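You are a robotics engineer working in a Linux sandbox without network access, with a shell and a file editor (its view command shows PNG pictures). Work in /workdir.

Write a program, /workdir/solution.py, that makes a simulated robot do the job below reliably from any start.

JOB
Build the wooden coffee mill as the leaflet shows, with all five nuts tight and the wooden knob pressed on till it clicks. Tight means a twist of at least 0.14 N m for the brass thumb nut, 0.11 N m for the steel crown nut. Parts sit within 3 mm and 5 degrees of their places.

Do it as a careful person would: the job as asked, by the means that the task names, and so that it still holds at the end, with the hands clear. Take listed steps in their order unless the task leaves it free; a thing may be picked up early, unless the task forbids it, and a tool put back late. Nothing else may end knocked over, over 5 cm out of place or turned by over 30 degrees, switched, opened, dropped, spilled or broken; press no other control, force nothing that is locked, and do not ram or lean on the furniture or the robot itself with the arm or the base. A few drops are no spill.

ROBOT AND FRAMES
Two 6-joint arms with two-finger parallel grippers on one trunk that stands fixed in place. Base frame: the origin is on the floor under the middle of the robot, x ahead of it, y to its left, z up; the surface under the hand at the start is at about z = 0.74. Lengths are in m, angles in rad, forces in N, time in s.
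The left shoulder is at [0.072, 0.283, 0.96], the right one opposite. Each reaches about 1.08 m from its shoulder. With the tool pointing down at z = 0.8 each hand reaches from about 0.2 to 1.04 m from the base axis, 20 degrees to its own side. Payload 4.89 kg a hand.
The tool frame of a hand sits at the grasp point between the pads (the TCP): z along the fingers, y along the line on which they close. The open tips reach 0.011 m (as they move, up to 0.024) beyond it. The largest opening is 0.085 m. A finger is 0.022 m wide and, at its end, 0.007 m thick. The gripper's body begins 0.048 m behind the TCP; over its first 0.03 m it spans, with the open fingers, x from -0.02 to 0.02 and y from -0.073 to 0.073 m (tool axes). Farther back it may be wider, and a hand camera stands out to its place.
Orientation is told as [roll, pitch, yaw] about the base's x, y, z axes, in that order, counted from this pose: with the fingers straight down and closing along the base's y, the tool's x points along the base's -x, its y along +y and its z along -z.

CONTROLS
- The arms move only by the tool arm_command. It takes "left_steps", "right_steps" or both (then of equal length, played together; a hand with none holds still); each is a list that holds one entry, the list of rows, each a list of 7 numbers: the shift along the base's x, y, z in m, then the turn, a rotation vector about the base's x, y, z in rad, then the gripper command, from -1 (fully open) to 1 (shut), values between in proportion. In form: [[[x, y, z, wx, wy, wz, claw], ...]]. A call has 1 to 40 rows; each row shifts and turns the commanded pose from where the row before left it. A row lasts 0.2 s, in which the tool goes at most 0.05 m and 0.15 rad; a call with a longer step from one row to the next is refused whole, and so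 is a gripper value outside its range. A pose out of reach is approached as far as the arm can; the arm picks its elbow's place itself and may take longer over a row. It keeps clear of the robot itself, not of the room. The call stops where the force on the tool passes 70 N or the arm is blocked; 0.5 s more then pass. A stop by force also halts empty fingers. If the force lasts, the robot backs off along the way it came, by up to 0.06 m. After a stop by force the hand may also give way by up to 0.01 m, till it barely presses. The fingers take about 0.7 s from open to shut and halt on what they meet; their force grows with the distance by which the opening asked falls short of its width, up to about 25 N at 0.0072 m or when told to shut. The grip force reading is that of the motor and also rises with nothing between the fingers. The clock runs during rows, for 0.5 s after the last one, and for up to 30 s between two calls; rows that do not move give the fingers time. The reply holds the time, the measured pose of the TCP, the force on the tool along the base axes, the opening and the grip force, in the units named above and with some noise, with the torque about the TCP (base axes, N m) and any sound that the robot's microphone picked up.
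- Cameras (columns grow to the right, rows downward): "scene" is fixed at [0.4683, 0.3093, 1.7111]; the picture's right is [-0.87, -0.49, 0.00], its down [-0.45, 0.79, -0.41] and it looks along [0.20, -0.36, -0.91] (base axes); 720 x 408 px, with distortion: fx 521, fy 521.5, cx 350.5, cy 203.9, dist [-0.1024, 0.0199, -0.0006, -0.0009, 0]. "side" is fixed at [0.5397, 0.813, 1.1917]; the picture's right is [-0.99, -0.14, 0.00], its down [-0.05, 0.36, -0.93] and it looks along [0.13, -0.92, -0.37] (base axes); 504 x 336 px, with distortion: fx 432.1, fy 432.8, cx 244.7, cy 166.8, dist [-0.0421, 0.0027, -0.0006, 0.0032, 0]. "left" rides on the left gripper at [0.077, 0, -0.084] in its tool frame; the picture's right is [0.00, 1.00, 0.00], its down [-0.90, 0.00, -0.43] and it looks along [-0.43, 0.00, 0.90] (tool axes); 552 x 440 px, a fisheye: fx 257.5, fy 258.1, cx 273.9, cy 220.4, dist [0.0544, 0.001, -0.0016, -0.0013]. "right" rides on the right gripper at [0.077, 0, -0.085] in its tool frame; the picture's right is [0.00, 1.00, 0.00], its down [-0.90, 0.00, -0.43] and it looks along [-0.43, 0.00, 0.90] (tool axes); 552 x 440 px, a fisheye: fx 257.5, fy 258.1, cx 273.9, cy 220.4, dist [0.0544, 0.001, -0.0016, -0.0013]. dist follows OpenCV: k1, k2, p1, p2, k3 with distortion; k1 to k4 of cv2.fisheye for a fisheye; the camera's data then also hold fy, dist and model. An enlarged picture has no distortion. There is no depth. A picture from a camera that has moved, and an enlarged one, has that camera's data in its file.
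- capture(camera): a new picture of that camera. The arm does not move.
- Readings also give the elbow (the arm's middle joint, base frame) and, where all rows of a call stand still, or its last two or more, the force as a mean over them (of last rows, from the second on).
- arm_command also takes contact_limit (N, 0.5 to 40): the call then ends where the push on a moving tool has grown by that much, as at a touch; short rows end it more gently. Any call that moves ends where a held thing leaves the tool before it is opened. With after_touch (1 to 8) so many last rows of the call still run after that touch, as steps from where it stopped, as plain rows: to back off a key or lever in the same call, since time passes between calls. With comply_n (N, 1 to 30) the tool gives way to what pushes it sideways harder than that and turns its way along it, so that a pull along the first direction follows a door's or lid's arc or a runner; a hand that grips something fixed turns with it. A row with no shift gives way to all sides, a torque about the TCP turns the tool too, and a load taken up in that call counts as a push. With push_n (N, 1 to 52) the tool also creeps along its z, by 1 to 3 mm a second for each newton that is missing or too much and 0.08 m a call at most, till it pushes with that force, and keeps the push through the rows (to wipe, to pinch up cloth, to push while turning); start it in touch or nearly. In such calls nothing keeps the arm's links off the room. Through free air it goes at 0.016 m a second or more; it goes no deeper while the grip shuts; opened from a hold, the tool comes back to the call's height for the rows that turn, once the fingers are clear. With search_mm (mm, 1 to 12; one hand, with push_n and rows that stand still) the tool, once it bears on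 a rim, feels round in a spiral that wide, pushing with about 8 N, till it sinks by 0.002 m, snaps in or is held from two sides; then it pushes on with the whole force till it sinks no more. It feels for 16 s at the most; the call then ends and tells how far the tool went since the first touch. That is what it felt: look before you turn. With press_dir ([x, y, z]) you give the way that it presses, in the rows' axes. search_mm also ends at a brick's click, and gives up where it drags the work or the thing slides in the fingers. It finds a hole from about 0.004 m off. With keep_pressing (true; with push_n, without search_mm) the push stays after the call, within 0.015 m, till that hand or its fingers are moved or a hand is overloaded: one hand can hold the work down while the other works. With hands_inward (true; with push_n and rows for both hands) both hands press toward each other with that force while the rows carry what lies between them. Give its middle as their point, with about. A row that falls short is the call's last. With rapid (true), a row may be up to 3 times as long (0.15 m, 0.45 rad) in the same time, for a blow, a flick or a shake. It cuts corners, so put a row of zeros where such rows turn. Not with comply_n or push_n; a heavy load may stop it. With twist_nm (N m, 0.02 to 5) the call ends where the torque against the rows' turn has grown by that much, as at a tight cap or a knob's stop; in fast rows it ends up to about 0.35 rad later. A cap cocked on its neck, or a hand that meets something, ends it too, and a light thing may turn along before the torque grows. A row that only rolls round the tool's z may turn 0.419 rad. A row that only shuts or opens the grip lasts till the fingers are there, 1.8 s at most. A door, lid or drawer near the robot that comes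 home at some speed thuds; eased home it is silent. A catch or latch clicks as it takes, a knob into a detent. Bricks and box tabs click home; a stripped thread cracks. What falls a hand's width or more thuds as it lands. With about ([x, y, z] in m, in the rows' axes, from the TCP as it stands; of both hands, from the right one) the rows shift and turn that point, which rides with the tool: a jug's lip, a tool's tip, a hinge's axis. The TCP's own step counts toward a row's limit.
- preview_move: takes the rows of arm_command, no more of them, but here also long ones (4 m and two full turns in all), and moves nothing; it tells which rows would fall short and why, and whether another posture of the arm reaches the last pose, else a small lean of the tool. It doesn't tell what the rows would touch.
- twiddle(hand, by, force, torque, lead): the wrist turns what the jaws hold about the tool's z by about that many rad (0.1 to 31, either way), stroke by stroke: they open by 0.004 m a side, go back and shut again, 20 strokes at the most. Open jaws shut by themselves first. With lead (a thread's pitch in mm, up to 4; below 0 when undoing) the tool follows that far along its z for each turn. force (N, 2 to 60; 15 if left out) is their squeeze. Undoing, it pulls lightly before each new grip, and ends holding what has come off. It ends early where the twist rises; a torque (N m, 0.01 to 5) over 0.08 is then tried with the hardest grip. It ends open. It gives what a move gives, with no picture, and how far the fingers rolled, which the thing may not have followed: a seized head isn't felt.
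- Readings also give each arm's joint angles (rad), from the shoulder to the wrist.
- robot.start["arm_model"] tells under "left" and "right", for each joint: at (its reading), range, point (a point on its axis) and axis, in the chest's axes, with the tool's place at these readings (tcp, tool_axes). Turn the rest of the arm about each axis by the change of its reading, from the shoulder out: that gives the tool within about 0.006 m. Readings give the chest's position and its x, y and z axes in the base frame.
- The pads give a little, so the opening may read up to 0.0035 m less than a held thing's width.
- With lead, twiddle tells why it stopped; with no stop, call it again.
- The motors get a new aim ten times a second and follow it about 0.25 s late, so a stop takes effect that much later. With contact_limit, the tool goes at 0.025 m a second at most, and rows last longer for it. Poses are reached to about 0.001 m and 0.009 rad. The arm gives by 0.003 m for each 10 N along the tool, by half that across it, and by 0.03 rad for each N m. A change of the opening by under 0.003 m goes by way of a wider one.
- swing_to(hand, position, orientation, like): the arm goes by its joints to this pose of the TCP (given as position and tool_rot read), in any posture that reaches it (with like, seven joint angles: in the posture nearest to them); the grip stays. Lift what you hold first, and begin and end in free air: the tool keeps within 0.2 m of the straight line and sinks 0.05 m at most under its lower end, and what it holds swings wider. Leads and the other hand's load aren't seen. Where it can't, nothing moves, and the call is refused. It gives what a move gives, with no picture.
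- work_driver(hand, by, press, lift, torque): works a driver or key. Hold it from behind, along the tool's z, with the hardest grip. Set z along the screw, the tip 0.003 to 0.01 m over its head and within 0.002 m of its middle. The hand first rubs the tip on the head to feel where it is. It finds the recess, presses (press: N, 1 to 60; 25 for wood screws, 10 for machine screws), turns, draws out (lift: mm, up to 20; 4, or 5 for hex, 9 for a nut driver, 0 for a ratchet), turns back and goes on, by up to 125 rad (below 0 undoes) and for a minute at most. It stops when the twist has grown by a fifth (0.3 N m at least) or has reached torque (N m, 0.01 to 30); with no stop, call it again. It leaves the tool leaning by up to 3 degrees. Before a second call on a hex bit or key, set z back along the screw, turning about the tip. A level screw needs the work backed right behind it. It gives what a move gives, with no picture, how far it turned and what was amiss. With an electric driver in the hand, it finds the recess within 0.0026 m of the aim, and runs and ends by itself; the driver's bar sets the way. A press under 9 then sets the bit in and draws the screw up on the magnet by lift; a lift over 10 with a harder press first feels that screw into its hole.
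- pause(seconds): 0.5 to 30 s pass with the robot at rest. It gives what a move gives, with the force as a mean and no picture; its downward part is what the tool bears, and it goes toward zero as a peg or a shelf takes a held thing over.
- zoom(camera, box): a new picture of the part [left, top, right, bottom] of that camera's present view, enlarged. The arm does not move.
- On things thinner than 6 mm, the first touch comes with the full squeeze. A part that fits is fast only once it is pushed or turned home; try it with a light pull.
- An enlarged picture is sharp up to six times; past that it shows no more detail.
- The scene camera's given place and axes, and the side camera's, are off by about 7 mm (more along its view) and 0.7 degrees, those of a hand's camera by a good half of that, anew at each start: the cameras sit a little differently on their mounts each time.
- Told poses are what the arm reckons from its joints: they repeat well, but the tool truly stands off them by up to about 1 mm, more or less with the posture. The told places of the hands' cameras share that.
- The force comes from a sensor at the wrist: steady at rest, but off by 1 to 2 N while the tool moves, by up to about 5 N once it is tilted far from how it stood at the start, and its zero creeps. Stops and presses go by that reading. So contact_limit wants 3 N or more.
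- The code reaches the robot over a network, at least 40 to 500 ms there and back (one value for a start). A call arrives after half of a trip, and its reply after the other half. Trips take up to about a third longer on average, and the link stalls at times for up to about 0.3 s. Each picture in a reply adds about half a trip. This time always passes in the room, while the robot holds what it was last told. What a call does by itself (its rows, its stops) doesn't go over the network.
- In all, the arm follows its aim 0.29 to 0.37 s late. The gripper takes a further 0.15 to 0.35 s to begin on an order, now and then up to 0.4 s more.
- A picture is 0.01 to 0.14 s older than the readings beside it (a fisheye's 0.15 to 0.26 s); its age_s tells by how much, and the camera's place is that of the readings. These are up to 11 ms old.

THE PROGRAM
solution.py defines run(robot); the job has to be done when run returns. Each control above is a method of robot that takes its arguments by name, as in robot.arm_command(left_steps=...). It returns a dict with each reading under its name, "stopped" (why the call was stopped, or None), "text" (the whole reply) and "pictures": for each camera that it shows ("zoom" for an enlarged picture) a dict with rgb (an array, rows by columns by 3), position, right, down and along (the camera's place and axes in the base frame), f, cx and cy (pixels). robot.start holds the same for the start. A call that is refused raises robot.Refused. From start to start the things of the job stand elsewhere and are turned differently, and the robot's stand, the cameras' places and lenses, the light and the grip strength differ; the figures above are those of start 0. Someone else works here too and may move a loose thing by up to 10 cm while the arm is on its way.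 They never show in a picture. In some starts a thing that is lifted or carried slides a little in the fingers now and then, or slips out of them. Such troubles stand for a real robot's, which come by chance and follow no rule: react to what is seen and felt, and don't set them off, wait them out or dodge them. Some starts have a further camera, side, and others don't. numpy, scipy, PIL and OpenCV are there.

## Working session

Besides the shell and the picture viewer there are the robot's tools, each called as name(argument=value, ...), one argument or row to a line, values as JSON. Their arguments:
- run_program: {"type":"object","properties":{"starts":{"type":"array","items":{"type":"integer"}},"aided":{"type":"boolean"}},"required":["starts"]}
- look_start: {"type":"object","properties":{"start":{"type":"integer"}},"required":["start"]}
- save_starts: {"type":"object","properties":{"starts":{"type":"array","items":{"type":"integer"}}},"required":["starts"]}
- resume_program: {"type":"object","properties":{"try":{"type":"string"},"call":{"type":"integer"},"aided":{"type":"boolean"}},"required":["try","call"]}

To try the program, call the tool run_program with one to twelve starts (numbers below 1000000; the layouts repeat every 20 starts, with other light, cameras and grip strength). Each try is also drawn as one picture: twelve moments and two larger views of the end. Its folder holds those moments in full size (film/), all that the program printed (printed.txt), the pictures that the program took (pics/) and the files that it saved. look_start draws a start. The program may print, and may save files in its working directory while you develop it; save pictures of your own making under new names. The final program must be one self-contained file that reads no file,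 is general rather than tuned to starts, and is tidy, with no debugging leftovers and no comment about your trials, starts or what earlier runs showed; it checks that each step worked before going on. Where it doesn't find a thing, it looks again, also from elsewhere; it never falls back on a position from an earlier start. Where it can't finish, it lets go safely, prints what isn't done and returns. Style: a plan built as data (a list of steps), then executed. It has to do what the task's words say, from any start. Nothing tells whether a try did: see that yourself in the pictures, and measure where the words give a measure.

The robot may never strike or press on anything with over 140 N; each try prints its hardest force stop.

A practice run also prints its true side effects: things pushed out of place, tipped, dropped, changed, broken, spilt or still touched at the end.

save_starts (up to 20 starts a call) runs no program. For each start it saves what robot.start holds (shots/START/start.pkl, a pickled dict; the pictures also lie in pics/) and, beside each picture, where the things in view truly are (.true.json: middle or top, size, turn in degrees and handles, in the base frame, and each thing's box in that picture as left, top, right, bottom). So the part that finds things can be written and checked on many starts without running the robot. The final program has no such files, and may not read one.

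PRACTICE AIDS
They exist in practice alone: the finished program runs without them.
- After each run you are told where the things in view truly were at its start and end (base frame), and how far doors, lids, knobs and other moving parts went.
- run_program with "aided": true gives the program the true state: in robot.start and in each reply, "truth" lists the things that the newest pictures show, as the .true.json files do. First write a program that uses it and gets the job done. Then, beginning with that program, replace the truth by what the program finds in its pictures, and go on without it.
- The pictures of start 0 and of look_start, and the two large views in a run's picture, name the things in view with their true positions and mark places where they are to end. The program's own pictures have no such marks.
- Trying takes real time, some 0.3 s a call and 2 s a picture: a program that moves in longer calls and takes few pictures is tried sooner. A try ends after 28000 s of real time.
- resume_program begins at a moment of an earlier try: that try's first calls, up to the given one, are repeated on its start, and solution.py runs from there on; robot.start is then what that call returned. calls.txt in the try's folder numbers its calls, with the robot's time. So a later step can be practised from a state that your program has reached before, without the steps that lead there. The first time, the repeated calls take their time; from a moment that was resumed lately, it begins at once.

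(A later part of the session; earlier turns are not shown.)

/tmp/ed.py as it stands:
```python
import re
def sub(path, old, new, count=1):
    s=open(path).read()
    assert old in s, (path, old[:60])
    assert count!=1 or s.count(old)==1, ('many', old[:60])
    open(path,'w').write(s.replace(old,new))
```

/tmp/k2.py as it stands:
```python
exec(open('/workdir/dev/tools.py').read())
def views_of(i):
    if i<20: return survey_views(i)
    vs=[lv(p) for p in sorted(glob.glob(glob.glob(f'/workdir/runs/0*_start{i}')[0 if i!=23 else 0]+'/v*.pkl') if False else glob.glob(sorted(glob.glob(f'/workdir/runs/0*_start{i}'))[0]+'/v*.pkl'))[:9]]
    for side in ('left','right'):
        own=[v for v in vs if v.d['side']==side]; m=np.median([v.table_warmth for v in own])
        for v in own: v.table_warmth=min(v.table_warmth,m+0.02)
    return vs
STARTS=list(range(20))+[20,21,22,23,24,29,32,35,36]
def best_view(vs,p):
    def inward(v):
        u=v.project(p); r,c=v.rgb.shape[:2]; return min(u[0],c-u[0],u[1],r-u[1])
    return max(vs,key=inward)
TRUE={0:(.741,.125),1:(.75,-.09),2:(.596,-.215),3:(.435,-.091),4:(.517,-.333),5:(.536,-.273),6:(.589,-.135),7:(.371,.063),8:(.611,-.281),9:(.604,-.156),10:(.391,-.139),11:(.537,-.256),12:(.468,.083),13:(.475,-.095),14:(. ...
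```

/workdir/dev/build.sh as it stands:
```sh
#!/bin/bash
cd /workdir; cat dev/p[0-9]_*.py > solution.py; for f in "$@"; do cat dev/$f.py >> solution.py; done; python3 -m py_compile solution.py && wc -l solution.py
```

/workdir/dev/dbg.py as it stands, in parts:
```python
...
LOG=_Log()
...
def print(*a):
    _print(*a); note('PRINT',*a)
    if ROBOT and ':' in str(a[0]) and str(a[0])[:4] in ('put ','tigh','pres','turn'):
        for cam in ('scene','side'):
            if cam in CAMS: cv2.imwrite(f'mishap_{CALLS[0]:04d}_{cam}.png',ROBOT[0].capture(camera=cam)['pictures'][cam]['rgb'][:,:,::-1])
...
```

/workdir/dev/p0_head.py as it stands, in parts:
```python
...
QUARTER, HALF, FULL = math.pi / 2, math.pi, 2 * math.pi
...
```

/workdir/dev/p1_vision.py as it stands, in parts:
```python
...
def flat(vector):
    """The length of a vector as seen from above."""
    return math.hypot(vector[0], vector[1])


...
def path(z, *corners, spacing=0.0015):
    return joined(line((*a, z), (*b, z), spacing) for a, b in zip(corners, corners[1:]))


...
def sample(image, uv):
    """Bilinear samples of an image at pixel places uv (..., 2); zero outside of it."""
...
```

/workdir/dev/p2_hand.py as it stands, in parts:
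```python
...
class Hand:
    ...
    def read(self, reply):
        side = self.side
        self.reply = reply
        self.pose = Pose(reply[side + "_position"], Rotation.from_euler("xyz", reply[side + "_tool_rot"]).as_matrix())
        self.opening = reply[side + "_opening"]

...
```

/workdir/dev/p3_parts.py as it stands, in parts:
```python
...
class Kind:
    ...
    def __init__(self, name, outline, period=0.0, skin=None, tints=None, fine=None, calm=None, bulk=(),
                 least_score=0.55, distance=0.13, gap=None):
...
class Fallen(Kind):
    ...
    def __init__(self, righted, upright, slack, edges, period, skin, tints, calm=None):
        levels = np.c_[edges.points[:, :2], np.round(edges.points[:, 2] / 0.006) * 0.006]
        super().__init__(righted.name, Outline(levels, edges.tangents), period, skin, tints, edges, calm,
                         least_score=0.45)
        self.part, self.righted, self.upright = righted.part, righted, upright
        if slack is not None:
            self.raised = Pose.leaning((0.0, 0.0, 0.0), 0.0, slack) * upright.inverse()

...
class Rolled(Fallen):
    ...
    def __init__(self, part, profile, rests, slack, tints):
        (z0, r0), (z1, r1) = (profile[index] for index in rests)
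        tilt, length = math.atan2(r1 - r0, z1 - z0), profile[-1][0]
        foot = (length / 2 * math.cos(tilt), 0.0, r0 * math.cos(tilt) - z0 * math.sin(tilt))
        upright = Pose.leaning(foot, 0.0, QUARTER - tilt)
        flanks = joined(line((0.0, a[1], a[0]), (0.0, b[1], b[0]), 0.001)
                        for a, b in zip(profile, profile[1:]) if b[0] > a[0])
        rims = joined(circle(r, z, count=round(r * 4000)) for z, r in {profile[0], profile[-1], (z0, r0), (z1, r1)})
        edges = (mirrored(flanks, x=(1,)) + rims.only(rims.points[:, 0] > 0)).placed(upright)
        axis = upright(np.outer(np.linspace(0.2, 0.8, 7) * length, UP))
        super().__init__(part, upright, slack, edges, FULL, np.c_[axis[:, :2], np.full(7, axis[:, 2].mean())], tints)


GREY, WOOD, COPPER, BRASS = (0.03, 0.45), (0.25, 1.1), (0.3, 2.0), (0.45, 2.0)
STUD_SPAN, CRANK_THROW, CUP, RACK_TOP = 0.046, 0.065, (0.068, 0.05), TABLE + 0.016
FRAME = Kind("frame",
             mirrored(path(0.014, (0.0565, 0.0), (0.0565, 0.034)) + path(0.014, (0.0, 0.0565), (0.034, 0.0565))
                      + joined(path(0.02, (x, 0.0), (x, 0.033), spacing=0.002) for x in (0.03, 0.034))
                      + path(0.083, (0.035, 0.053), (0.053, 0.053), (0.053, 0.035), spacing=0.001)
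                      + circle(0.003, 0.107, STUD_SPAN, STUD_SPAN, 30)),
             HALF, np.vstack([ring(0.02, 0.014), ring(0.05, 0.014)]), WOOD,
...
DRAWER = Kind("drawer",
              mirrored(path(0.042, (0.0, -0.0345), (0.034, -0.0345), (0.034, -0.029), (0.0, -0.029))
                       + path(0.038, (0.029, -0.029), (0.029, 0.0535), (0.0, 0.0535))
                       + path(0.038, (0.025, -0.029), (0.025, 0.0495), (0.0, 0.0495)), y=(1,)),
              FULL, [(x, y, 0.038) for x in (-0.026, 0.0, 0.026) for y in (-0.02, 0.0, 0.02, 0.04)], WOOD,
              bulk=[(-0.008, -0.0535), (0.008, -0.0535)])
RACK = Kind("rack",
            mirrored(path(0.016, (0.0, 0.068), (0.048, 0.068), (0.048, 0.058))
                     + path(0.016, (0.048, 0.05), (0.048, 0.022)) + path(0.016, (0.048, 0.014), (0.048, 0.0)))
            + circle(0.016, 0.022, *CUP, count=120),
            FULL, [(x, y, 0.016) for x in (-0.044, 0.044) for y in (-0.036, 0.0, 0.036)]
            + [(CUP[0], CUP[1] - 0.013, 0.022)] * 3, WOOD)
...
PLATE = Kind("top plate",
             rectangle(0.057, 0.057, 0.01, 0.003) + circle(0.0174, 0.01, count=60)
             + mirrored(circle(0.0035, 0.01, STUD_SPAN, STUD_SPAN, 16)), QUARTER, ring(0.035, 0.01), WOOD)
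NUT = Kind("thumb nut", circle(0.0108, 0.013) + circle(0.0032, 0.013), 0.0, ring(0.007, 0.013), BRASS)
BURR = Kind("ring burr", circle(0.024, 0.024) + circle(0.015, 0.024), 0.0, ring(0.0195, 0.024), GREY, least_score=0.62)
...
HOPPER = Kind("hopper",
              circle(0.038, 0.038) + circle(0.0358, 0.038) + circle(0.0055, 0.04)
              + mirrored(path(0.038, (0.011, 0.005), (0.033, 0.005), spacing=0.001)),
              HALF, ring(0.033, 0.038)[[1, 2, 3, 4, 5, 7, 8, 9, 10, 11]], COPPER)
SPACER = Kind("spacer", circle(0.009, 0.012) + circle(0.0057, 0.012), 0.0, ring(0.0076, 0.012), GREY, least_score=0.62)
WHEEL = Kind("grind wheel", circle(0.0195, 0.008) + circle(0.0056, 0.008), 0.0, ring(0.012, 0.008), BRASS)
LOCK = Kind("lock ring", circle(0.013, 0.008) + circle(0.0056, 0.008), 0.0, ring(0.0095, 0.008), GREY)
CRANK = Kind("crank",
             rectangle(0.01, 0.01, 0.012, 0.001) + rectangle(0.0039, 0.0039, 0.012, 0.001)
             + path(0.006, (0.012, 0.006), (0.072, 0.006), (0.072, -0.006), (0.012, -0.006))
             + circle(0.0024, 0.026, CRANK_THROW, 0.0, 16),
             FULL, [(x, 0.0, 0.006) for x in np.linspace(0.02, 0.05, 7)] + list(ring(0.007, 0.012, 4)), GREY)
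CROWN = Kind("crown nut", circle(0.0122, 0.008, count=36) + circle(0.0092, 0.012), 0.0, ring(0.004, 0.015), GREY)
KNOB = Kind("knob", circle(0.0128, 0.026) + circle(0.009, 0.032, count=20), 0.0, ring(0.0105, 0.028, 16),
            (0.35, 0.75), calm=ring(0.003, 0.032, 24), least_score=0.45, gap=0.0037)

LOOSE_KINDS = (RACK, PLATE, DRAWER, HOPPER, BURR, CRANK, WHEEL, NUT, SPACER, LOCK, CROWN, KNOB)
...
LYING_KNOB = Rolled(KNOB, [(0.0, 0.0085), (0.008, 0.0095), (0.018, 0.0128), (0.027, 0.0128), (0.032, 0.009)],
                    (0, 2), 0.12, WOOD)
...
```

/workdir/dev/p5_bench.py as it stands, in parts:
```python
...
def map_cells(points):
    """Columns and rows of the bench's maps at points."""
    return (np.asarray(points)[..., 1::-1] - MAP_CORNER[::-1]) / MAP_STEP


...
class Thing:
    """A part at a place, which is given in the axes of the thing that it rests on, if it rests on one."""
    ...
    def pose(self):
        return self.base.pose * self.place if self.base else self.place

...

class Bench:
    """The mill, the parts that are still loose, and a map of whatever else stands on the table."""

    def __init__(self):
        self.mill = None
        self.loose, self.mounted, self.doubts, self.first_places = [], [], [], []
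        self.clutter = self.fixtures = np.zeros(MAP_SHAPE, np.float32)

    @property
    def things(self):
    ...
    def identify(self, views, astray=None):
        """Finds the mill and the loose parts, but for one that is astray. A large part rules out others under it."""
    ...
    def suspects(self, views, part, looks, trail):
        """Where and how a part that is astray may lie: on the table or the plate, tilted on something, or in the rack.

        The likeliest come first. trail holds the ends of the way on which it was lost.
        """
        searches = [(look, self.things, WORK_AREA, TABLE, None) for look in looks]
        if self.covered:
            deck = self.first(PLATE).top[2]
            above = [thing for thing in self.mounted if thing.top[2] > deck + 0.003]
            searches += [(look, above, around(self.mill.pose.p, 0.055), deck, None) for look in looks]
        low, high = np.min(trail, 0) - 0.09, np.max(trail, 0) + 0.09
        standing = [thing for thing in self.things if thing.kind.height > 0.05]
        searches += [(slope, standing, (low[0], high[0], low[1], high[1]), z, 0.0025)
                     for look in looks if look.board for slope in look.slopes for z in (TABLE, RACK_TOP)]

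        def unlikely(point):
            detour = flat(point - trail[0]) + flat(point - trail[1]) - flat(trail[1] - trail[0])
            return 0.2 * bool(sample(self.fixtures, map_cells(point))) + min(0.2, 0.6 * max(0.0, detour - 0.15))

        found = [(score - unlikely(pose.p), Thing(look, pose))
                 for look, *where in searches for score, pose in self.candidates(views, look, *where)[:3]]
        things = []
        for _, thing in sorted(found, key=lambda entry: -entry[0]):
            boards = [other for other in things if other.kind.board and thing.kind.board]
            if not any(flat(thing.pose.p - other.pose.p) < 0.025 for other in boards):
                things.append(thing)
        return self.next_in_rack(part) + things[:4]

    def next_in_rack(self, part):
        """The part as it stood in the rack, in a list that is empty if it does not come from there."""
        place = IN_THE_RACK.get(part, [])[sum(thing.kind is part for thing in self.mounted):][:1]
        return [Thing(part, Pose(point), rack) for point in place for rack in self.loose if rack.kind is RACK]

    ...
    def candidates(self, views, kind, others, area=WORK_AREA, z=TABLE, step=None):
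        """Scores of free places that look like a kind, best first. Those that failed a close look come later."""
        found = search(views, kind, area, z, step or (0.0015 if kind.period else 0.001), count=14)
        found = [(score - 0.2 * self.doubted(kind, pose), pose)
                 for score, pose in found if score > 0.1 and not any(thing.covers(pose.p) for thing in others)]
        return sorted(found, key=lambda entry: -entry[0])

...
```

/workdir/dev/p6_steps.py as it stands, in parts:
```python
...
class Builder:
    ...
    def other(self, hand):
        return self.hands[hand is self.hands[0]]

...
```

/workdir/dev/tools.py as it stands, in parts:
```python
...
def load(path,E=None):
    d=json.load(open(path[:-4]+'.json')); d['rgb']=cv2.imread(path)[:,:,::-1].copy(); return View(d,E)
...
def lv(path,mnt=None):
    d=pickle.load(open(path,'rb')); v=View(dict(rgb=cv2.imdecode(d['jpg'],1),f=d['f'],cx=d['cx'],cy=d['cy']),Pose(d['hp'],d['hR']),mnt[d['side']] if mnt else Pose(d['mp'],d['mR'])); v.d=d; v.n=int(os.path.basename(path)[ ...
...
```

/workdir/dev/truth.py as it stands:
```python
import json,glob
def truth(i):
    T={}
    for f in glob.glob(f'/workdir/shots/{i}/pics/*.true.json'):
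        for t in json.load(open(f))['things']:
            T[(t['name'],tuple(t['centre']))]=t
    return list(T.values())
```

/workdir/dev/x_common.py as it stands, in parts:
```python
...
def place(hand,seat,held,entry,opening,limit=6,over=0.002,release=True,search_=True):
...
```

View /workdir/my/m.png

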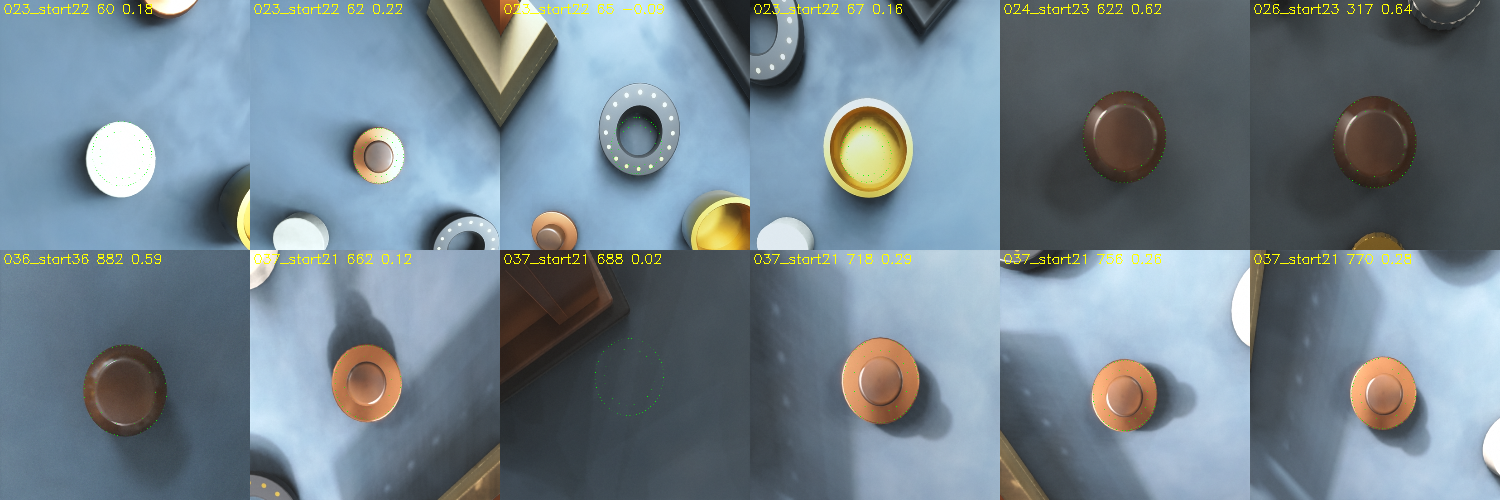

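```bash
cd /workdir; cat > /tmp/e2.py <<'E'
exec(open('/tmp/ed.py').read())
sub('dev/p3_parts.py','least_score=0.45, gap=0.0037)','least_score=0.42, gap=0.0037)')
sub('dev/p3_parts.py','''        super().__init__(part, upright, slack, edges, FULL, np.c_[axis[:, :2], np.full(7, axis[:, 2].mean())], tints)
''','''        super().__init__(part, upright, slack, edges, FULL, np.c_[axis[:, :2], np.full(7, axis[:, 2].mean())], tints)
        self.least_score = 0.55
''')
sub('dev/p5_bench.py','''        found = [(score - unlikely(pose.p), Thing(look, pose))
                 for look, *where in searches for score, pose in self.candidates(views, look, *where)[:3]]
        things = []
        for _, thing in sorted(found, key=lambda entry: -entry[0]):
            boards = [other for other in things if other.kind.board and thing.kind.board]
            if not any(flat(thing.pose.p - other.pose.p) < 0.025 for other in boards):
                things.append(thing)
        return self.next_in_rack(part) + things[:4]
''','''        found = [(score - unlikely(pose.p), Thing(look, pose))
                 for look, *where in searches for score, pose in self.candidates(views, look, *where)[:3]]
        standing = self.candidates(views, part, self.things)[:3] if part in LOOSE_KINDS else []
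        likely = distinct([thing for _, thing in sorted(found, key=lambda entry: -entry[0])])[:4]
        return self.next_in_rack(part) + distinct(likely + [Thing(part, pose) for _, pose in standing])
''')
sub('dev/p5_bench.py','''        standing = [thing for thing in self.things if thing.kind.height > 0.05]
        searches += [(slope, standing, (low[0]''','''        tall = [thing for thing in self.things if thing.kind.height > 0.05]
        searches += [(slope, tall, (low[0]''')
sub('dev/p5_bench.py','''            return 0.2 * bool(sample(self.fixtures, map_cells(point))) + min(0.2, 0.6 * max(0.0, detour - 0.15))
''','''            occupied = sample(self.fixtures, map_cells(point)) or point[2] > RACK_TOP + 0.01
            return 0.2 * bool(occupied) + min(0.2, 0.6 * max(0.0, detour - 0.15))
''')
sub('dev/p5_bench.py','''class Bench:
''','''def distinct(things):
    """The things but for those that repeat an earlier one in nearly the same place."""
    kept = []
    for thing in things:
        rivals = [other for other in kept if (other.kind.board or other.kind) is (thing.kind.board or thing.kind)]
        if not any(flat(thing.pose.p - other.pose.p) < 0.025 for other in rivals):
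            kept.append(thing)
    return kept


class Bench:
''')
E
python3 /tmp/e2.py; cat > /tmp/k7.py <<'E'
exec(open('/tmp/k2.py').read())
_c=Bench.candidates; LOG={}
def c2(self,views,kind,*a):
    r=_c(self,views,kind,*a); LOG[kind]=r; return r
Bench.candidates=c2
for i in STARTS:
    vs=views_of(i); b=Bench(); b.identify(vs); out=[]
    for K in (RACK,PLATE,FRAME,DRAWER,HOPPER,BURR,CRANK,WHEEL,NUT,SPACER,LOCK,CROWN,KNOB):
        r=[s for s,_ in LOG[K]]+[0]*5; k=3 if K is NUT else 0
        out.append(f'{K.name.split()[0][:5]} {r[k]:.2f}/{r[k+1]:.2f}'+('!' if r[k]-r[k+1]<0.12 else ' '))
    kn=[t for t in b.loose if t.kind is KNOB][0]
    print(i,' '.join(out),'OK' if flat(kn.pose.p[:2]-TRUE[i%20])<0.013 else 'WRONG',flush=True)
E
time python3 /tmp/k7.py
```

```text
< truncated: earlier output is in /tmp/bash_jobs.1000/3f0de2a551d6/stdout >
b 0.60/0.26  OK
10 rack 0.84/0.58  top 0.96/0.52  frame 0.47/0.20  drawe 0.77/0.53  hoppe 0.88/0.36  ring 0.91/0.59  crank 0.78/0.58  grind 0.85/0.63  thumb 0.95/0.57  space 0.87/0.61  lock 0.78/0.63  crown 0.78/0.58  knob 0.59/0.17  OK
11 rack 0.81/0.57  top 0.69/0.51  frame 0.18/0.18! drawe 0.78/0.50  hoppe 0.72/0.33  ring 0.92/0.60  crank 0.84/0.61  grind 0.73/0.60  thumb 0.74/0.43  space 0.95/0.66  lock 0.77/0.69! crown 0.78/0.53  knob 0.39/0.22  OK
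12 rack 0.78/0.55  top 0.89/0.50  frame 0.49/0.21  drawe 0.70/0.53  hoppe 0.87/0.35  ring 0.84/0.59  crank 0.77/0.54  grind 0.81/0.62  thumb 0.58/0.50! space 0.92/0.70  lock 0.79/0.61  crown 0.82/0.55  knob 0.32/0.26! OK
13 rack 0.88/0.53  top 0.82/0.54  frame 0.33/0.20  drawe 0.75/0.50  hoppe 0.87/0.31  ring 0.88/0.57  crank 0.79/0.59  grind 0.81/0.62  thumb 0.97/0.54  space 0.69/0.69! lock 0.79/0.67  crown 0.81/0.69  knob 0.56/0.30  OK
14 rack 0.76/0.56  top 0.78/0.52  frame 0.38/0.14  drawe 0.79/0.51  hoppe 0.87/0.32  ring 0.75/0.51  crank 0.70/0.57  grind 0.70/0.61! thumb 0.93/0.50  space 0.88/0.56  lock 0.66/0.61! crown 0.73/0.69! knob 0.36/0.19  OK
15 rack 0.80/0.60  top 0.95/0.55  frame 0.23/0.22! drawe 0.67/0.53  hoppe 0.87/0.35  ring 0.91/0.59  crank 0.75/0.59  grind 0.84/0.59  thumb 0.91/0.61  space 0.86/0.64  lock 0.85/0.59  crown 0.75/0.60  knob 0.51/0.29  OK
16 rack 0.79/0.56  top 0.80/0.52  frame 0.34/0.15  drawe 0.73/0.50  hoppe 0.82/0.33  ring 0.88/0.61  crank 0.80/0.60  grind 0.82/0.68  thumb 0.76/0.45  space 0.90/0.57  lock 0.84/0.66  crown 0.76/0.57  knob 0.32/0.21! OK
17 rack 0.63/0.53! top 0.95/0.49  frame 0.32/0.16  drawe 0.69/0.46  hoppe 0.88/0.32  ring 0.82/0.52  crank 0.78/0.59  grind 0.79/0.41  thumb 0.86/0.55  space 0.89/0.66  lock 0.81/0.64  crown 0.72/0.55  knob 0.34/0.23! OK
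18 rack 0.80/0.57  top 0.93/0.53  frame 0.46/0.15  drawe 0.77/0.49  hoppe 0.87/0.32  ring 0.86/0.51  crank 0.84/0.61  grind 0.82/0.62  thumb 0.93/0.51  space 0.87/0.62  lock 0.72/0.63! crown 0.77/0.56  knob 0.48/0.23  OK
19 rack 0.85/0.56  top 0.93/0.53  frame 0.37/0.20  drawe 0.77/0.53  hoppe 0.82/0.33  ring 0.90/0.62  crank 0.71/0.60! grind 0.80/0.57  thumb 0.59/0.54! space 0.82/0.59  lock 0.78/0.65  crown 0.79/0.68! knob 0.39/0.23  OK
20 rack 0.62/0.59! top 0.94/0.47  frame 0.46/0.12  drawe 0.56/0.51! hoppe 0.82/0.31  ring 0.86/0.58  crank 0.70/0.58! grind 0.84/0.63  thumb 0.91/0.49  space 0.82/0.71! lock 0.76/0.63  crown 0.79/0.54  knob 0.19/0.18! WRONG
21 rack 0.82/0.61  top 0.92/0.50  frame 0.28/0.14  drawe 0.76/0.56  hoppe 0.84/0.32  ring 0.86/0.59  crank 0.75/0.65! grind 0.78/0.59  thumb 0.75/0.49  space 0.88/0.64  lock 0.84/0.64  crown 0.79/0.67  knob 0.30/0.19! OK
22 rack 0.81/0.57  top 0.90/0.51  frame 0.28/0.21! drawe 0.74/0.47  hoppe 0.90/0.29  ring 0.87/0.59  crank 0.59/0.57! grind 0.76/0.62  thumb 0.68/0.57! space 0.74/0.64! lock 0.76/0.65! crown 0.76/0.45  knob 0.39/0.22  OK
23 rack 0.77/0.54  top 0.94/0.52  frame 0.38/0.12  drawe 0.56/0.53! hoppe 0.85/0.31  ring 0.85/0.55  crank 0.73/0.59  grind 0.72/0.62! thumb 0.80/0.48  space 0.86/0.58  lock 0.74/0.61  crown 0.67/0.63! knob 0.23/0.22! WRONG
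24 rack 0.65/0.52  top 0.95/0.50  frame 0.31/0.16  drawe 0.64/0.57! hoppe 0.87/0.32  ring 0.86/0.53  crank 0.77/0.53  grind 0.80/0.38  thumb 0.82/0.55  space 0.91/0.72  lock 0.81/0.67  crown 0.79/0.50  knob 0.52/0.19  OK
29 rack 0.76/0.59  top 0.70/0.51  frame 0.35/0.16  drawe 0.64/0.50  hoppe 0.80/0.32  ring 0.87/0.60  crank 0.79/0.68! grind 0.80/0.56  thumb 0.92/0.50  space 0.65/0.63! lock 0.82/0.65  crown 0.66/0.64! knob 0.54/0.22  OK
32 rack 0.77/0.56  top 0.96/0.53  frame 0.45/0.20  drawe 0.77/0.56  hoppe 0.86/0.29  ring 0.86/0.58  crank 0.73/0.52  grind 0.78/0.61  thumb 0.84/0.46  space 0.88/0.73  lock 0.73/0.65! crown 0.81/0.59  knob 0.31/0.23! OK
35 rack 0.69/0.58! top 0.89/0.53  frame 0.42/0.19  drawe 0.74/0.53  hoppe 0.83/0.31  ring 0.83/0.59  crank 0.67/0.55  grind 0.82/0.64  thumb 0.87/0.49  space 0.80/0.64  lock 0.74/0.64! crown 0.81/0.58  knob 0.52/0.23  OK
Still running in the background as job /tmp/bash_jobs.1000/3f0de2a551d6 (pid 8992).
```

```bash
cd /workdir; head -12 /tmp/bash_jobs.1000/3f0de2a551d6/stdout | cut -c1-260; tail -2 /tmp/bash_jobs.1000/3f0de2a551d6/stdout | cut -c1-260; grep -h '   locate ' runs/0{24,25,32,33,36,37}*/log.txt | grep -v '\*' | sed -E 's/ *locate (.*) v[0-9]+ score ([-0-9.]+) .*/\1|\2/' | awk -F'|' '{s[$1]=s[$1]" "$2; if(!($1 in m)||$2<m[$1])m[$1]=$2; n[$1]++} END {for(k in s) print k" min "m[k]" n "n[k]":"substr(s[k],1,150)}' | sort; sed -n '/===== 15/,/===== 16/p' runs/037_start21/log.txt | grep -v '  err' | cut -c1-220
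```

```text
0 rack 0.69/0.56  top 0.88/0.47  frame 0.43/0.23  drawe 0.68/0.50  hoppe 0.82/0.32  ring 0.86/0.64  crank 0.70/0.54  grind 0.82/0.59  thumb 0.92/0.51  space 0.84/0.66  lock 0.83/0.62  crown 0.79/0.57  knob 0.44/0.21  OK
1 rack 0.77/0.59  top 0.93/0.54  frame 0.34/0.22  drawe 0.80/0.55  hoppe 0.87/0.36  ring 0.89/0.62  crank 0.76/0.56  grind 0.80/0.59  thumb 0.54/0.51! space 0.95/0.63  lock 0.83/0.65  crown 0.74/0.74! knob 0.37/0.29! OK
2 rack 0.82/0.59  top 0.88/0.57  frame 0.42/0.18  drawe 0.77/0.49  hoppe 0.84/0.28  ring 0.84/0.60  crank 0.78/0.59  grind 0.82/0.54  thumb 0.90/0.55  space 0.89/0.58  lock 0.85/0.66  crown 0.81/0.59  knob 0.37/0.21  OK
3 rack 0.67/0.53  top 0.96/0.53  frame 0.41/0.16  drawe 0.69/0.46  hoppe 0.85/0.38  ring 0.88/0.56  crank 0.76/0.56  grind 0.81/0.43  thumb 0.73/0.59  space 0.94/0.64  lock 0.81/0.64  crown 0.78/0.51  knob 0.59/0.23  OK
4 rack 0.74/0.61  top 0.93/0.51  frame 0.50/0.11  drawe 0.69/0.45  hoppe 0.86/0.29  ring 0.87/0.49  crank 0.77/0.60  grind 0.79/0.57  thumb 0.86/0.50  space 0.90/0.63  lock 0.85/0.70  crown 0.82/0.65  knob 0.40/0.20  OK
5 rack 0.87/0.59  top 0.85/0.54  frame 0.41/0.18  drawe 0.75/0.53  hoppe 0.88/0.30  ring 0.84/0.56  crank 0.81/0.58  grind 0.82/0.62  thumb 0.92/0.61  space 0.94/0.65  lock 0.87/0.61  crown 0.73/0.59  knob 0.29/0.25! OK
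6 rack 0.84/0.58  top 0.88/0.51  frame 0.27/0.21! drawe 0.80/0.52  hoppe 0.87/0.36  ring 0.86/0.60  crank 0.70/0.57  grind 0.86/0.55  thumb 0.69/0.55  space 0.82/0.63  lock 0.81/0.62  crown 0.80/0.61  knob 0.57/0.16  OK
7 rack 0.82/0.57  top 0.81/0.55  frame 0.42/0.21  drawe 0.77/0.51  hoppe 0.86/0.34  ring 0.87/0.59  crank 0.82/0.58  grind 0.81/0.59  thumb 0.91/0.62  space 0.85/0.61  lock 0.80/0.64  crown 0.75/0.53  knob 0.37/0.19  OK
8 rack 0.74/0.55  top 0.94/0.46  frame 0.36/0.15  drawe 0.64/0.51  hoppe 0.86/0.31  ring 0.87/0.52  crank 0.79/0.58  grind 0.83/0.55  thumb 0.80/0.55  space 0.90/0.66  lock 0.70/0.66! crown 0.80/0.50  knob 0.38/0.17  OK
9 rack 0.78/0.60  top 0.80/0.51  frame 0.19/0.13! drawe 0.77/0.49  hoppe 0.82/0.32  ring 0.91/0.56  crank 0.72/0.60  grind 0.83/0.60  thumb 0.91/0.53  space 0.88/0.62  lock 0.78/0.65  crown 0.83/0.66  knob 0.60/0.26  OK
10 rack 0.84/0.58  top 0.96/0.52  frame 0.47/0.20  drawe 0.77/0.53  hoppe 0.88/0.36  ring 0.91/0.59  crank 0.78/0.58  grind 0.85/0.63  thumb 0.95/0.57  space 0.87/0.61  lock 0.78/0.63  crown 0.78/0.58  knob 0.59/0.17  OK
11 rack 0.81/0.57  top 0.69/0.51  frame 0.18/0.18! drawe 0.78/0.50  hoppe 0.72/0.33  ring 0.92/0.60  crank 0.84/0.61  grind 0.73/0.60  thumb 0.74/0.43  space 0.95/0.66  lock 0.77/0.69! crown 0.78/0.53  knob 0.39/0.22  OK
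35 rack 0.69/0.58! top 0.89/0.53  frame 0.42/0.19  drawe 0.74/0.53  hoppe 0.83/0.31  ring 0.83/0.59  crank 0.67/0.55  grind 0.82/0.64  thumb 0.87/0.49  space 0.80/0.64  lock 0.74/0.64! crown 0.81/0.58  knob 0.52/0.23  OK
36 rack 0.77/0.60  top 0.91/0.47  frame 0.38/0.23  drawe 0.72/0.52  hoppe 0.86/0.33  ring 0.87/0.56  crank 0.77/0.61  grind 0.83/0.63  thumb 0.93/0.45  space 0.89/0.63  lock 0.74/0.68! crown 0.83/0.60  knob 0.37/0.14  OK
burr's flange min 0.57 n 6: 0.57 0.59 0.58 0.58 0.58 0.59
crank min 0.68 n 4: 0.74 0.76 0.68 0.82
crank's arm min 0.48 n 5: 0.58 0.52 0.48 0.55 0.65
crank's pin min 0.60 n 2: 0.60 0.62
crown nut min 0.67 n 4: 0.75 0.68 0.71 0.67
crown nut on the spindle min 0.15 n 10: 0.41 0.45 0.19 0.49 0.15 0.52 0.48 0.51 0.49 0.50
drawer min 0.75 n 8: 0.78 0.79 0.79 0.78 0.79 0.75 0.78 0.78
frame min 0.33 n 6: 0.48 0.44 0.42 0.33 0.42 0.34
front rail min 0.50 n 19: 0.55 0.51 0.51 0.51 0.50 0.57 0.81 0.81 0.54 0.56 0.71 0.80 0.58 0.57 0.61 0.67 0.85 0.67 0.60
grind wheel min 0.83 n 4: 0.84 0.90 0.83 0.83
hole in the plate min 0.62 n 4: 0.62 0.63 0.65 0.63
hopper min 0.84 n 4: 0.84 0.89 0.90 0.91
knob min 0.02 n 4: 0.68 0.62 0.28 0.02
knob on the crank min 0.50 n 2: 0.55 0.50
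lock ring min 0.81 n 4: 0.83 0.81 0.81 0.84
mill min 0.27 n 84: 0.61 0.58 0.63 0.61 0.65 0.63 0.63 0.62 0.47 0.46 0.48 0.45 0.44 0.44 0.40 0.42 0.42 0.46 0.43 0.41 0.63 0.58 0.60 0.55 0.64 0.58 0.64 0.53 0.43 0.47
nut on its stud min 0.46 n 16: 0.57 0.55 0.53 0.58 0.55 0.54 0.54 0.55 0.62 0.62 0.61 0.61 0.48 0.54 0.46 0.60
posts min 0.42 n 33: 0.54 0.50 0.56 0.54 0.50 0.47 0.51 0.51 0.52 0.47 0.52 0.51 0.50 0.59 0.53 0.50 0.42 0.49 0.50 0.56 0.55 0.53 0.63 0.56 0.58 0.53 0.52 0.61 0.49 0.46
rack min 0.73 n 30: 0.76 0.75 0.73 0.76 0.81 0.76 0.80 0.76 0.82 0.81 0.80 0.77 0.81 0.78 0.81 0.80 0.80 0.80 0.80 0.75 0.81 0.82 0.81 0.82 0.85 0.80 0.79 0.76 0.81 0.81
ring burr min 0.91 n 4: 0.92 0.96 0.93 0.91
spacer min 0.80 n 4: 0.85 0.84 0.84 0.80
spindle min 0.39 n 31: 0.46 0.39 0.43 0.39 0.44 0.40 0.44 0.47 0.44 0.46 0.43 0.46 0.47 0.43 0.47 0.45 0.48 0.42 0.47 0.44 0.46 0.42 0.45 0.44 0.46 0.45 0.44 0.47 0.44 0.47
spindle's square min 0.31 n 5: 0.34 0.41 0.35 0.31 0.32
spindle's thread min 0.05 n 6: 0.52 0.50 0.05 0.49 0.51 0.51
spindle's tip min 0.23 n 16: 0.43 0.43 0.30 0.38 0.41 0.41 0.29 0.39 0.40 0.46 0.28 0.35 0.38 0.33 0.23 0.29
stud min 0.35 n 17: 0.47 0.52 0.45 0.46 0.53 0.52 0.49 0.45 0.53 0.52 0.35 0.53 0.49 0.54 0.51 0.49 0.54
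thumb nut min 0.68 n 124: 0.83 0.90 0.81 0.82 0.91 0.80 0.78 0.86 0.80 0.86 0.91 0.85 0.89 0.87 0.85 0.82 0.92 0.84 0.95 0.97 0.93 0.96 0.77 0.91 0.83 0.85 0.71 0.78 0.80 0.90
top plate min 0.92 n 7: 0.97 0.98 0.96 0.92 0.96 0.95 0.95
wall panel min 0.23 n 75: 0.56 0.60 0.50 0.53 0.61 0.45 0.52 0.55 0.80 0.81 0.53 0.56 0.55 0.83 0.83 0.54 0.55 0.56 0.83 0.77 0.48 0.52 0.71 0.85 0.78 0.56 0.30 0.36 0.38 0.34
   ===== 15 put thumb nut 2 on its stud real 857 05:46:49
   choose thumb nut right w 0.022 lean 0.00 crowd 0.0 rolls 0.19 -0.11 seat [0.448 0.054 0.84 ] [0. 0. 1.]
#319 s15 t=736.1 (3.6s) arm_command right  p=[0.7206, -0.2284, 0.8209] r=[0.0, 0.003, 0.262] F=[-0.4, -0.6, 0.1] T=[0.06, -0.05, -0.01] w=0.0317 g=0.0  
   locate thumb nut v320 score 0.96 at [ 0.6483 -0.2455] yaw 0.0 moved [0.3 0.5] 0.0
   choose thumb nut right w 0.022 lean 0.00 crowd 0.0 rolls 0.19 -0.11 seat [0.448 0.054 0.84 ] [0. 0. 1.]
#321 s15 t=738.2 (1.3s) arm_command right  p=[0.7205, -0.2283, 0.8211] r=[0.0, 0.003, 0.262] F=[-0.18, -0.6, 0.11] T=[0.07, -0.02, 0.0] w=0.0336 g=0.1  
#322 s15 t=740.2 (1.5s) arm_command right  p=[0.6485, -0.2452, 0.8081] r=[0.0, 0.003, 0.262] F=[-0.2, -0.4, 0.6] T=[0.04, -0.02, -0.02] w=0.0336 g=0.1  
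#323 s15 t=743.0 (2.0s) arm_command right {'contact_limit': 4} p=[0.6485, -0.2454, 0.7678] r=[0.0, 0.003, 0.262] F=[-0.5, -0.9, 0.3] T=[0.13, -0.07, -0.01] w=0.0336 g=0.1  
#324 s15 t=744.5 (2.4s) arm_command right  p=[0.6485, -0.2454, 0.768] r=[0.0, 0.003, 0.262] F=[-0.32, -0.47, 0.27] T=[0.07, -0.08, 0.0] w=0.0205 g=32.9  
   track v325 0.90 [-0.   0.8 -1.1]
#326 s15 t=746.6 (2.5s) arm_command right  p=[0.6487, -0.2455, 0.7924] r=[0.0, 0.003, 0.262] F=[-0.5, -0.4, -0.6] T=[0.04, -0.07, -0.02] w=0.0205 g=32.7  
#327 s15 t=750.7 (6.0s) arm_command right  p=[0.5121, 0.0923, 0.8978] r=[-0.003, -0.002, 0.555] F=[0.1, -0.9, -0.3] T=[0.12, 0.01, -0.01] w=0.0205 g=32.2  
   locate mill v328 score 0.66 at [0.4033 0.0068] yaw -88.2 moved [-0.   0.1] -0.2
   locate stud v329 score 0.51 at [0.4476 0.0549] yaw 31.8 moved [-0.2  0.7] 0.0
   track v330 0.87 [-0.   0.8 -1.1]
#331 s15 t=753.8 (3.1s) arm_command right  p=[0.4474, 0.0546, 0.8884] r=[-0.005, 0.007, 0.555] F=[-0.5, -0.3, -0.2] T=[0.01, -0.08, -0.02] w=0.0205 g=32.9  
#332 s15 t=755.0 (1.7s) arm_command right  p=[0.448, 0.0547, 0.8787] r=[0.002, 0.004, 0.555] F=[-0.5, -0.9, -0.6] T=[0.1, -0.06, -0.01] w=0.0205 g=32.8  
#333 s15 t=756.8 (2.2s) arm_command right  p=[0.4479, 0.0546, 0.8786] r=[0.002, 0.004, 0.555] F=[-0.21, -0.48, -0.48] T=[0.02, 0.0, -0.01] w=0.0205 g=32.8  
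#334 s15 t=758.4 (2.3s) arm_command right {'contact_limit': 4} p=[0.4478, 0.0545, 0.8744] r=[0.002, 0.005, 0.555] F=[-1.1, -0.4, 0.2] T=[0.01, -0.05, 0.0] w=0.0205 g=33.1 STOP stopped in row 4 (right hand): touch 
#335 s15 t=759.8 (2.3s) arm_command right {'contact_limit': 6} p=[0.4475, 0.0544, 0.874] r=[0.002, 0.005, 0.555] F=[-0.7, -0.9, -0.9] T=[0.07, -0.01, -0.02] w=0.0205 g=32.7 STOP stopped in row 3 (right hand): touch 
#336 s15 t=762.0 (2.7s) arm_command right {'contact_limit': 3} p=[0.4474, 0.0552, 0.8856] r=[0.002, 0.004, 0.555] F=[-0.6, -0.3, -0.6] T=[0.03, -0.07, -0.02] w=0.0205 g=32.4  
#337 s15 t=763.8 (1.6s) arm_command right  p=[0.4474, 0.0551, 0.8855] r=[0.002, 0.004, 0.555] F=[-0.47, -0.39, -0.77] T=[0.02, -0.11, -0.02] w=0.0205 g=32.5  
   LOWER thumb nut False off [-0.4  0.2 17.5]
#338 s15 t=765.0 (1.1s) arm_command right  p=[0.4474, 0.0551, 0.8855] r=[0.002, 0.004, 0.555] F=[-0.3, -0.6, -1.0] T=[0.07, -0.04, -0.02] w=0.0205 g=32.8  
#339 s15 t=767.0 (2.0s) arm_command right  p=[0.5122, 0.0929, 0.898] r=[-0.005, 0.0, 0.555] F=[-0.5, -0.6, -0.5] T=[0.05, -0.07, -0.01] w=0.0205 g=32.7  
   locate mill v340 score 0.65 at [0.4033 0.0066] yaw -88.1 moved [ 0.  -0.2] 0.1
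   locate stud v341 score 0.49 at [0.4477 0.0547] yaw 31.9 moved [ 0.2 -0. ] 0.0
   track v342 0.88 [-0.   0.8 -1. ]
#343 s15 t=770.2 (2.6s) arm_command right  p=[0.4485, 0.0553, 0.8893] r=[-0.003, 0.0, 0.555] F=[0.1, -0.5, -0.1] T=[0.05, 0.03, -0.01] w=0.0205 g=32.7  
#344 s15 t=771.4 (1.4s) arm_command right  p=[0.4483, 0.0552, 0.8791] r=[-0.003, 0.0, 0.555] F=[-0.1, -0.3, -0.4] T=[0.03, -0.03, 0.01] w=0.0205 g=32.9  
#345 s15 t=773.0 (1.6s) arm_command right  p=[0.4481, 0.0551, 0.8788] r=[-0.003, 0.0, 0.555] F=[-0.2, -0.3, 0.0] T=[0.03, -0.05, 0.0] w=0.0205 g=33.2  
#346 s15 t=774.7 (1.5s) arm_command right  p=[0.4475, 0.0549, 0.8791] r=[-0.005, 0.0, 0.555] F=[0.1, -0.4, -0.7] T=[0.05, 0.01, -0.01] w=0.0205 g=33.0  
#347 s15 t=776.5 (1.5s) arm_command right  p=[0.4475, 0.055, 0.8791] r=[-0.005, 0.0, 0.555] F=[-0.1, -0.47, -0.3] T=[0.06, -0.01, -0.01] w=0.0205 g=32.8  
#348 s15 t=778.1 (1.9s) arm_command right {'contact_limit': 4} p=[0.447, 0.055, 0.8741] r=[-0.005, 0.002, 0.555] F=[-0.8, -0.8, -0.6] T=[0.02, 0.03, -0.03] w=0.0205 g=33.1 STOP stopped in row 5 (right hand): touch 
#349 s15 t=779.4 (1.9s) arm_command right {'contact_limit': 6} p=[0.4471, 0.055, 0.874] r=[-0.005, 0.002, 0.555] F=[-1.6, -1.2, -0.9] T=[0.06, -0.02, -0.03] w=0.0205 g=32.5 STOP stopped in row 3 (right hand): touch 
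#350 s15 t=797.8 (43.8s) arm_command right {'push_n': 6, 'search_mm': 3, 'press_dir': [0.0, 0.0, -1.0]} p=[0.4492, 0.0559, 0.8664] r=[-0.005, 0.004, 0.545] F=[-1.42, -2.14, 5.05] T=[-0.06, 0.09, -0.03] w=0.0205 g=32.5  t
   LOWER thumb nut True off [ 1.4  1.  -1.6]
#351 s15 t=800.2 (5.2s) arm_command right  p=[0.4486, 0.0554, 0.8663] r=[-0.004, 0.005, 0.543] F=[-1.12, -1.32, -0.2] T=[0.06, -0.06, -0.01] w=0.0317 g=0.0  
#352 s15 t=802.1 (1.6s) arm_command right  p=[0.4503, 0.0576, 0.8937] r=[-0.004, 0.005, 0.534] F=[-0.4, -0.7, -0.5] T=[0.07, -0.06, -0.02] w=0.0317 g=0.1  
   ===== 16 tighten thumb nut 2 real 971 05:48:44
```

```bash
cd /workdir; cat runs/036_start36/printed.txt | cut -c1-200; for r in 024 032 036 037; do grep -h '   locate mill \|=====' runs/$r*/log.txt | sed -E 's/ *locate mill v([0-9]+) score ([-0-9.]+) .*moved (.*)/\2/; s/ *===== ([0-9]+).*/[\1]/' | tr '\n' ' ' | cut -c30-; echo; done; grep -h -B12 -A3 'locate mill v[0-9]* score 0.2' runs/0{24,32,36,37}*/log.txt | grep -v '  err' | cut -c1-200
```

```text
put the top plate on: the fingers came down on something
put the top plate on: the left hand was stopped: stopped in row 8 (left hand): the held thing left the tool; the commanded pose is now the measured one
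SLIDE spindle 575 [-0.2  0.2 -9.8  0.   0.1  0. ]
put the spindle in: the spindle meets no seat
SLIDE spindle 625 [ -1.2   0.  -12.    0.    0.6   0. ]
put the spindle in: the spindle meets no seat
drawer:l-0.1 panel:l-0.1 panel:l0.2 panel:l0.1 rail:l0.0 plate:l23.4! plate:l-0.0 nut:l-0.2 (39.9) nut:l0.0 (38.2) nut:r-0.1 (37.9) nut:l-0.1 (38.1) burr:r0.0 spindle:l-0.1 hopper:r-0.1 spacer:r0.1 wh
real 3056 s, calls 940, sim 2106.7 05:22:21
7] [8] [9] [10] [11] 0.61 [12] 0.58 [13] 0.63 [14] 0.61 [15] 0.65 [16] 0.63 [17] 0.63 [18] 0.62 [19] 0.47 [20] 0.46 [21] 0.48 [22] 0.45 [23] 0.44 [24] 0.44 [25] 0.40 [26] 0.42 [27] 0.42 [28] 0.46 [29] 0.43 0.41 [30] 

7] [8] [9] [10] [11] 0.63 [12] 0.58 [13] 0.60 [14] 0.55 [15] 0.64 [16] 0.58 [17] 0.64 [18] 0.53 [19] 0.43 [20] 0.47 [21] 0.46 [22] 0.43 [23] 0.43 [24] 0.43 [25] 0.43 [26] 0.40 0.30 0.40 [27] 0.42 0.27 0.43 0.27 

7] [8] [9] [10] [11] 0.67 [12] 0.65 [13] 0.61 [14] 0.56 [15] 0.68 [16] 0.60 [17] 0.59 [18] 0.55 [19] 0.44 [20] 0.49 0.46 0.46 [21] 0.45 [22] 0.47 [23] 0.45 [24] 0.45 [25] 0.49 0.48 [26] 0.43 [27] 0.43 [28] 0.45 [29] 0.45 0.45 0.44 [30] 

7] [8] [9] [10] [11] 0.65 [12] 0.63 [13] 0.61 [14] 0.55 [15] 0.66 0.65 [16] 0.62 [17] 0.61 [18] 0.59 [19] 0.45 [20] 0.48 [21] 0.50 [22] 0.46 [23] 0.46 [24] 0.46 [25] 0.47 [26] 0.43 [27] 0.44 [28] 

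#651 s27 t=1635.5 (3.1s) arm_command right  p=[0.4263, -0.4092, 1.0852] r=[0.0, 0.002, 0.002] F=[0.2, 0.2, -0.1] T=[-0.03, 0.02, -0.02] w=0.0323 g=0.1  
   cand rack 0.82(0.850,0.172,-92) 0.57(0.819,-0.417,4) 0.45(0.748,0.056,-97)
   cand mill 0.53(0.719,-0.004,0) 0.42(0.816,0.081,0) 0.40(0.717,0.042,5)
   cand knob 0.41(0.743,0.129,0) 0.39(0.787,0.099,0) 0.38(0.696,0.097,0)
#653 s27 t=1644.1 (7.3s) arm_command right  p=[0.4512, -0.4605, 1.0802] r=[0.0, 0.003, 0.002] F=[0.0, -0.9, -0.3] T=[0.11, -0.01, 0.0] w=0.0323 g=0.1  
#654 s27 t=1645.8 (1.6s) arm_command left  p=[0.4495, 0.46, 1.0801] r=[0.0, 0.001, -0.002] F=[-0.49, -0.44, 0.16] T=[0.06, -0.06, 0.0] w=0.0357 g=0.0  
#655 s27 t=1651.2 (5.2s) arm_command left  p=[0.7896, -0.0344, 0.9721] r=[0.002, -0.002, -0.401] F=[-0.6, -0.5, 0.0] T=[0.07, -0.08, 0.0] w=0.0357 g=0.0  
   locate mill v656 score 0.27 at [0.7195 0.001 ] yaw 90.8 moved [0.6 5.2] 0.8
   locate crown nut on the spindle v657 score 0.19 at [0.7151 0.0023] yaw 30.8 moved [-3.9  2.3] 0.0
#658 s27 t=1655.0 (3.1s) arm_command left  p=[0.7143, 0.0026, 0.9638] r=[0.002, -0.002, -0.401] F=[-0.5, -0.5, 0.3] T=[0.06, -0.07, 0.01] w=0.0357 g=0.0  
--
#725 s27 t=1794.8 (2.6s) arm_command right  p=[0.4256, -0.4087, 1.0845] r=[0.005, -0.002, 0.002] F=[0.5, 0.5, -0.5] T=[-0.04, 0.07, -0.04] w=0.0315 g=0.1  
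   cand rack 0.84(0.850,0.172,-92) 0.56(0.819,-0.420,5) 0.43(0.726,0.012,76)
   cand mill 0.53(0.719,-0.004,0) 0.41(0.718,0.043,3) 0.40(0.815,0.080,0)
   cand knob 0.42(0.743,0.129,0) 0.40(0.696,0.097,0) 0.40(0.786,0.100,0)
#727 s27 t=1803.9 (5.7s) arm_command right  p=[0.45, -0.4599, 1.0798] r=[0.005, 0.0, 0.002] F=[-0.6, 0.4, -0.3] T=[-0.06, -0.08, -0.01] w=0.0315 g=0.0  
#728 s27 t=1805.6 (1.6s) arm_command left  p=[0.4498, 0.4591, 1.0799] r=[-0.003, 0.002, -0.005] F=[-0.41, -0.32, -0.02] T=[0.08, -0.07, 0.0] w=0.0357 g=0.1  
#729 s27 t=1811.0 (4.9s) arm_command left  p=[0.7902, -0.0341, 0.9723] r=[-0.002, 0.002, -0.401] F=[-0.3, -0.4, 0.3] T=[0.06, -0.04, -0.01] w=0.0357 g=0.1  
   locate mill v730 score 0.27 at [ 0.7197 -0.0077] yaw 90.8 moved [ 0.5 -4. ] 0.8
   locate crown nut on the spindle v731 score 0.15 at [ 0.7198 -0.0076] yaw 30.8 moved [0.6 1.1] 0.0
#732 s27 t=1815.0 (2.5s) arm_command left  p=[0.7192, -0.0086, 0.9639] r=[-0.002, 0.002, -0.401] F=[-0.6, -0.4, 0.3] T=[0.05, -0.09, 0.0] w=0.0357 g=0.1  
```

```bash
cd /workdir; dev/build.sh dbg cfg; cat > /tmp/k8.py <<'E'
exec(open('/workdir/dev/tools.py').read())
import time
class U(pickle.Unpickler):
    def persistent_load(s,i): return None if i[0]=='robot' else globals()[i[1]]
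    def find_class(s,m,n): return globals()[n] if n in globals() and m not in('numpy','builtins') and not m.startswith('numpy') else super().find_class(m,n)
f=glob.glob('/workdir/runs/037_start21/state_*_s28.pkl')[0]
(b,_),_=U(open(f,'rb')).load()
for lo,hi in ((663,687),(689,712),(731,754)):
    vs=[v for v in (lv(p) for p in sorted(glob.glob('/workdir/runs/037_start21/v*.pkl')) if lo<=int(os.path.basename(p)[1:-4])<=hi)][:9]
    b.bench.identify(vs); print(len(vs),[(t.kind.name,t.pose.p.round(3)) for t in b.bench.loose if t.kind is KNOB])
    b.bench.identify(vs,KNOB); t0=time.time()
    print([(type(t.kind).__name__,t.pose.p.round(3).tolist()) for t in b.bench.suspects(vs,KNOB,[KNOB,LYING_KNOB],np.array([[.56,-.38,.74]]*2))],time.time()-t0)
E
python3 /tmp/k8.py
```

```text
1973 solution.py
9 [('knob', array([ 0.747, -0.087,  0.74 ]))]
[('Rolled', [0.558, -0.383, 0.74]), ('Rolled', [0.746, -0.087, 0.74]), ('Rolled', [0.354, -0.017, 0.834]), ('Rolled', [0.391, -0.041, 0.834]), ('Kind', [0.747, -0.087, 0.74]), ('Kind', [0.913, -0.447, 0.74]), ('Kind', [0.566, 0.304, 0.74])] 3.3361740112304688
9 [('knob', array([ 0.747, -0.087,  0.74 ]))]
[('Rolled', [0.562, -0.38, 0.74]), ('Rolled', [0.36, -0.057, 0.74]), ('Rolled', [0.464, -0.062, 0.74]), ('Kind', [0.747, -0.087, 0.74]), ('Kind', [0.887, -0.026, 0.74]), ('Kind', [0.88, -0.107, 0.74])] 3.111030340194702
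9 [('knob', array([ 0.747, -0.087,  0.74 ]))]
[('Rolled', [0.562, -0.383, 0.74]), ('Rolled', [0.746, -0.087, 0.74]), ('Rolled', [0.36, 0.108, 0.74]), ('Rolled', [0.394, -0.04, 0.834]), ('Kind', [0.747, -0.087, 0.74]), ('Kind', [0.913, -0.447, 0.74]), ('Kind', [0.473, 0.098, 0.74])] 3.0261480808258057
```

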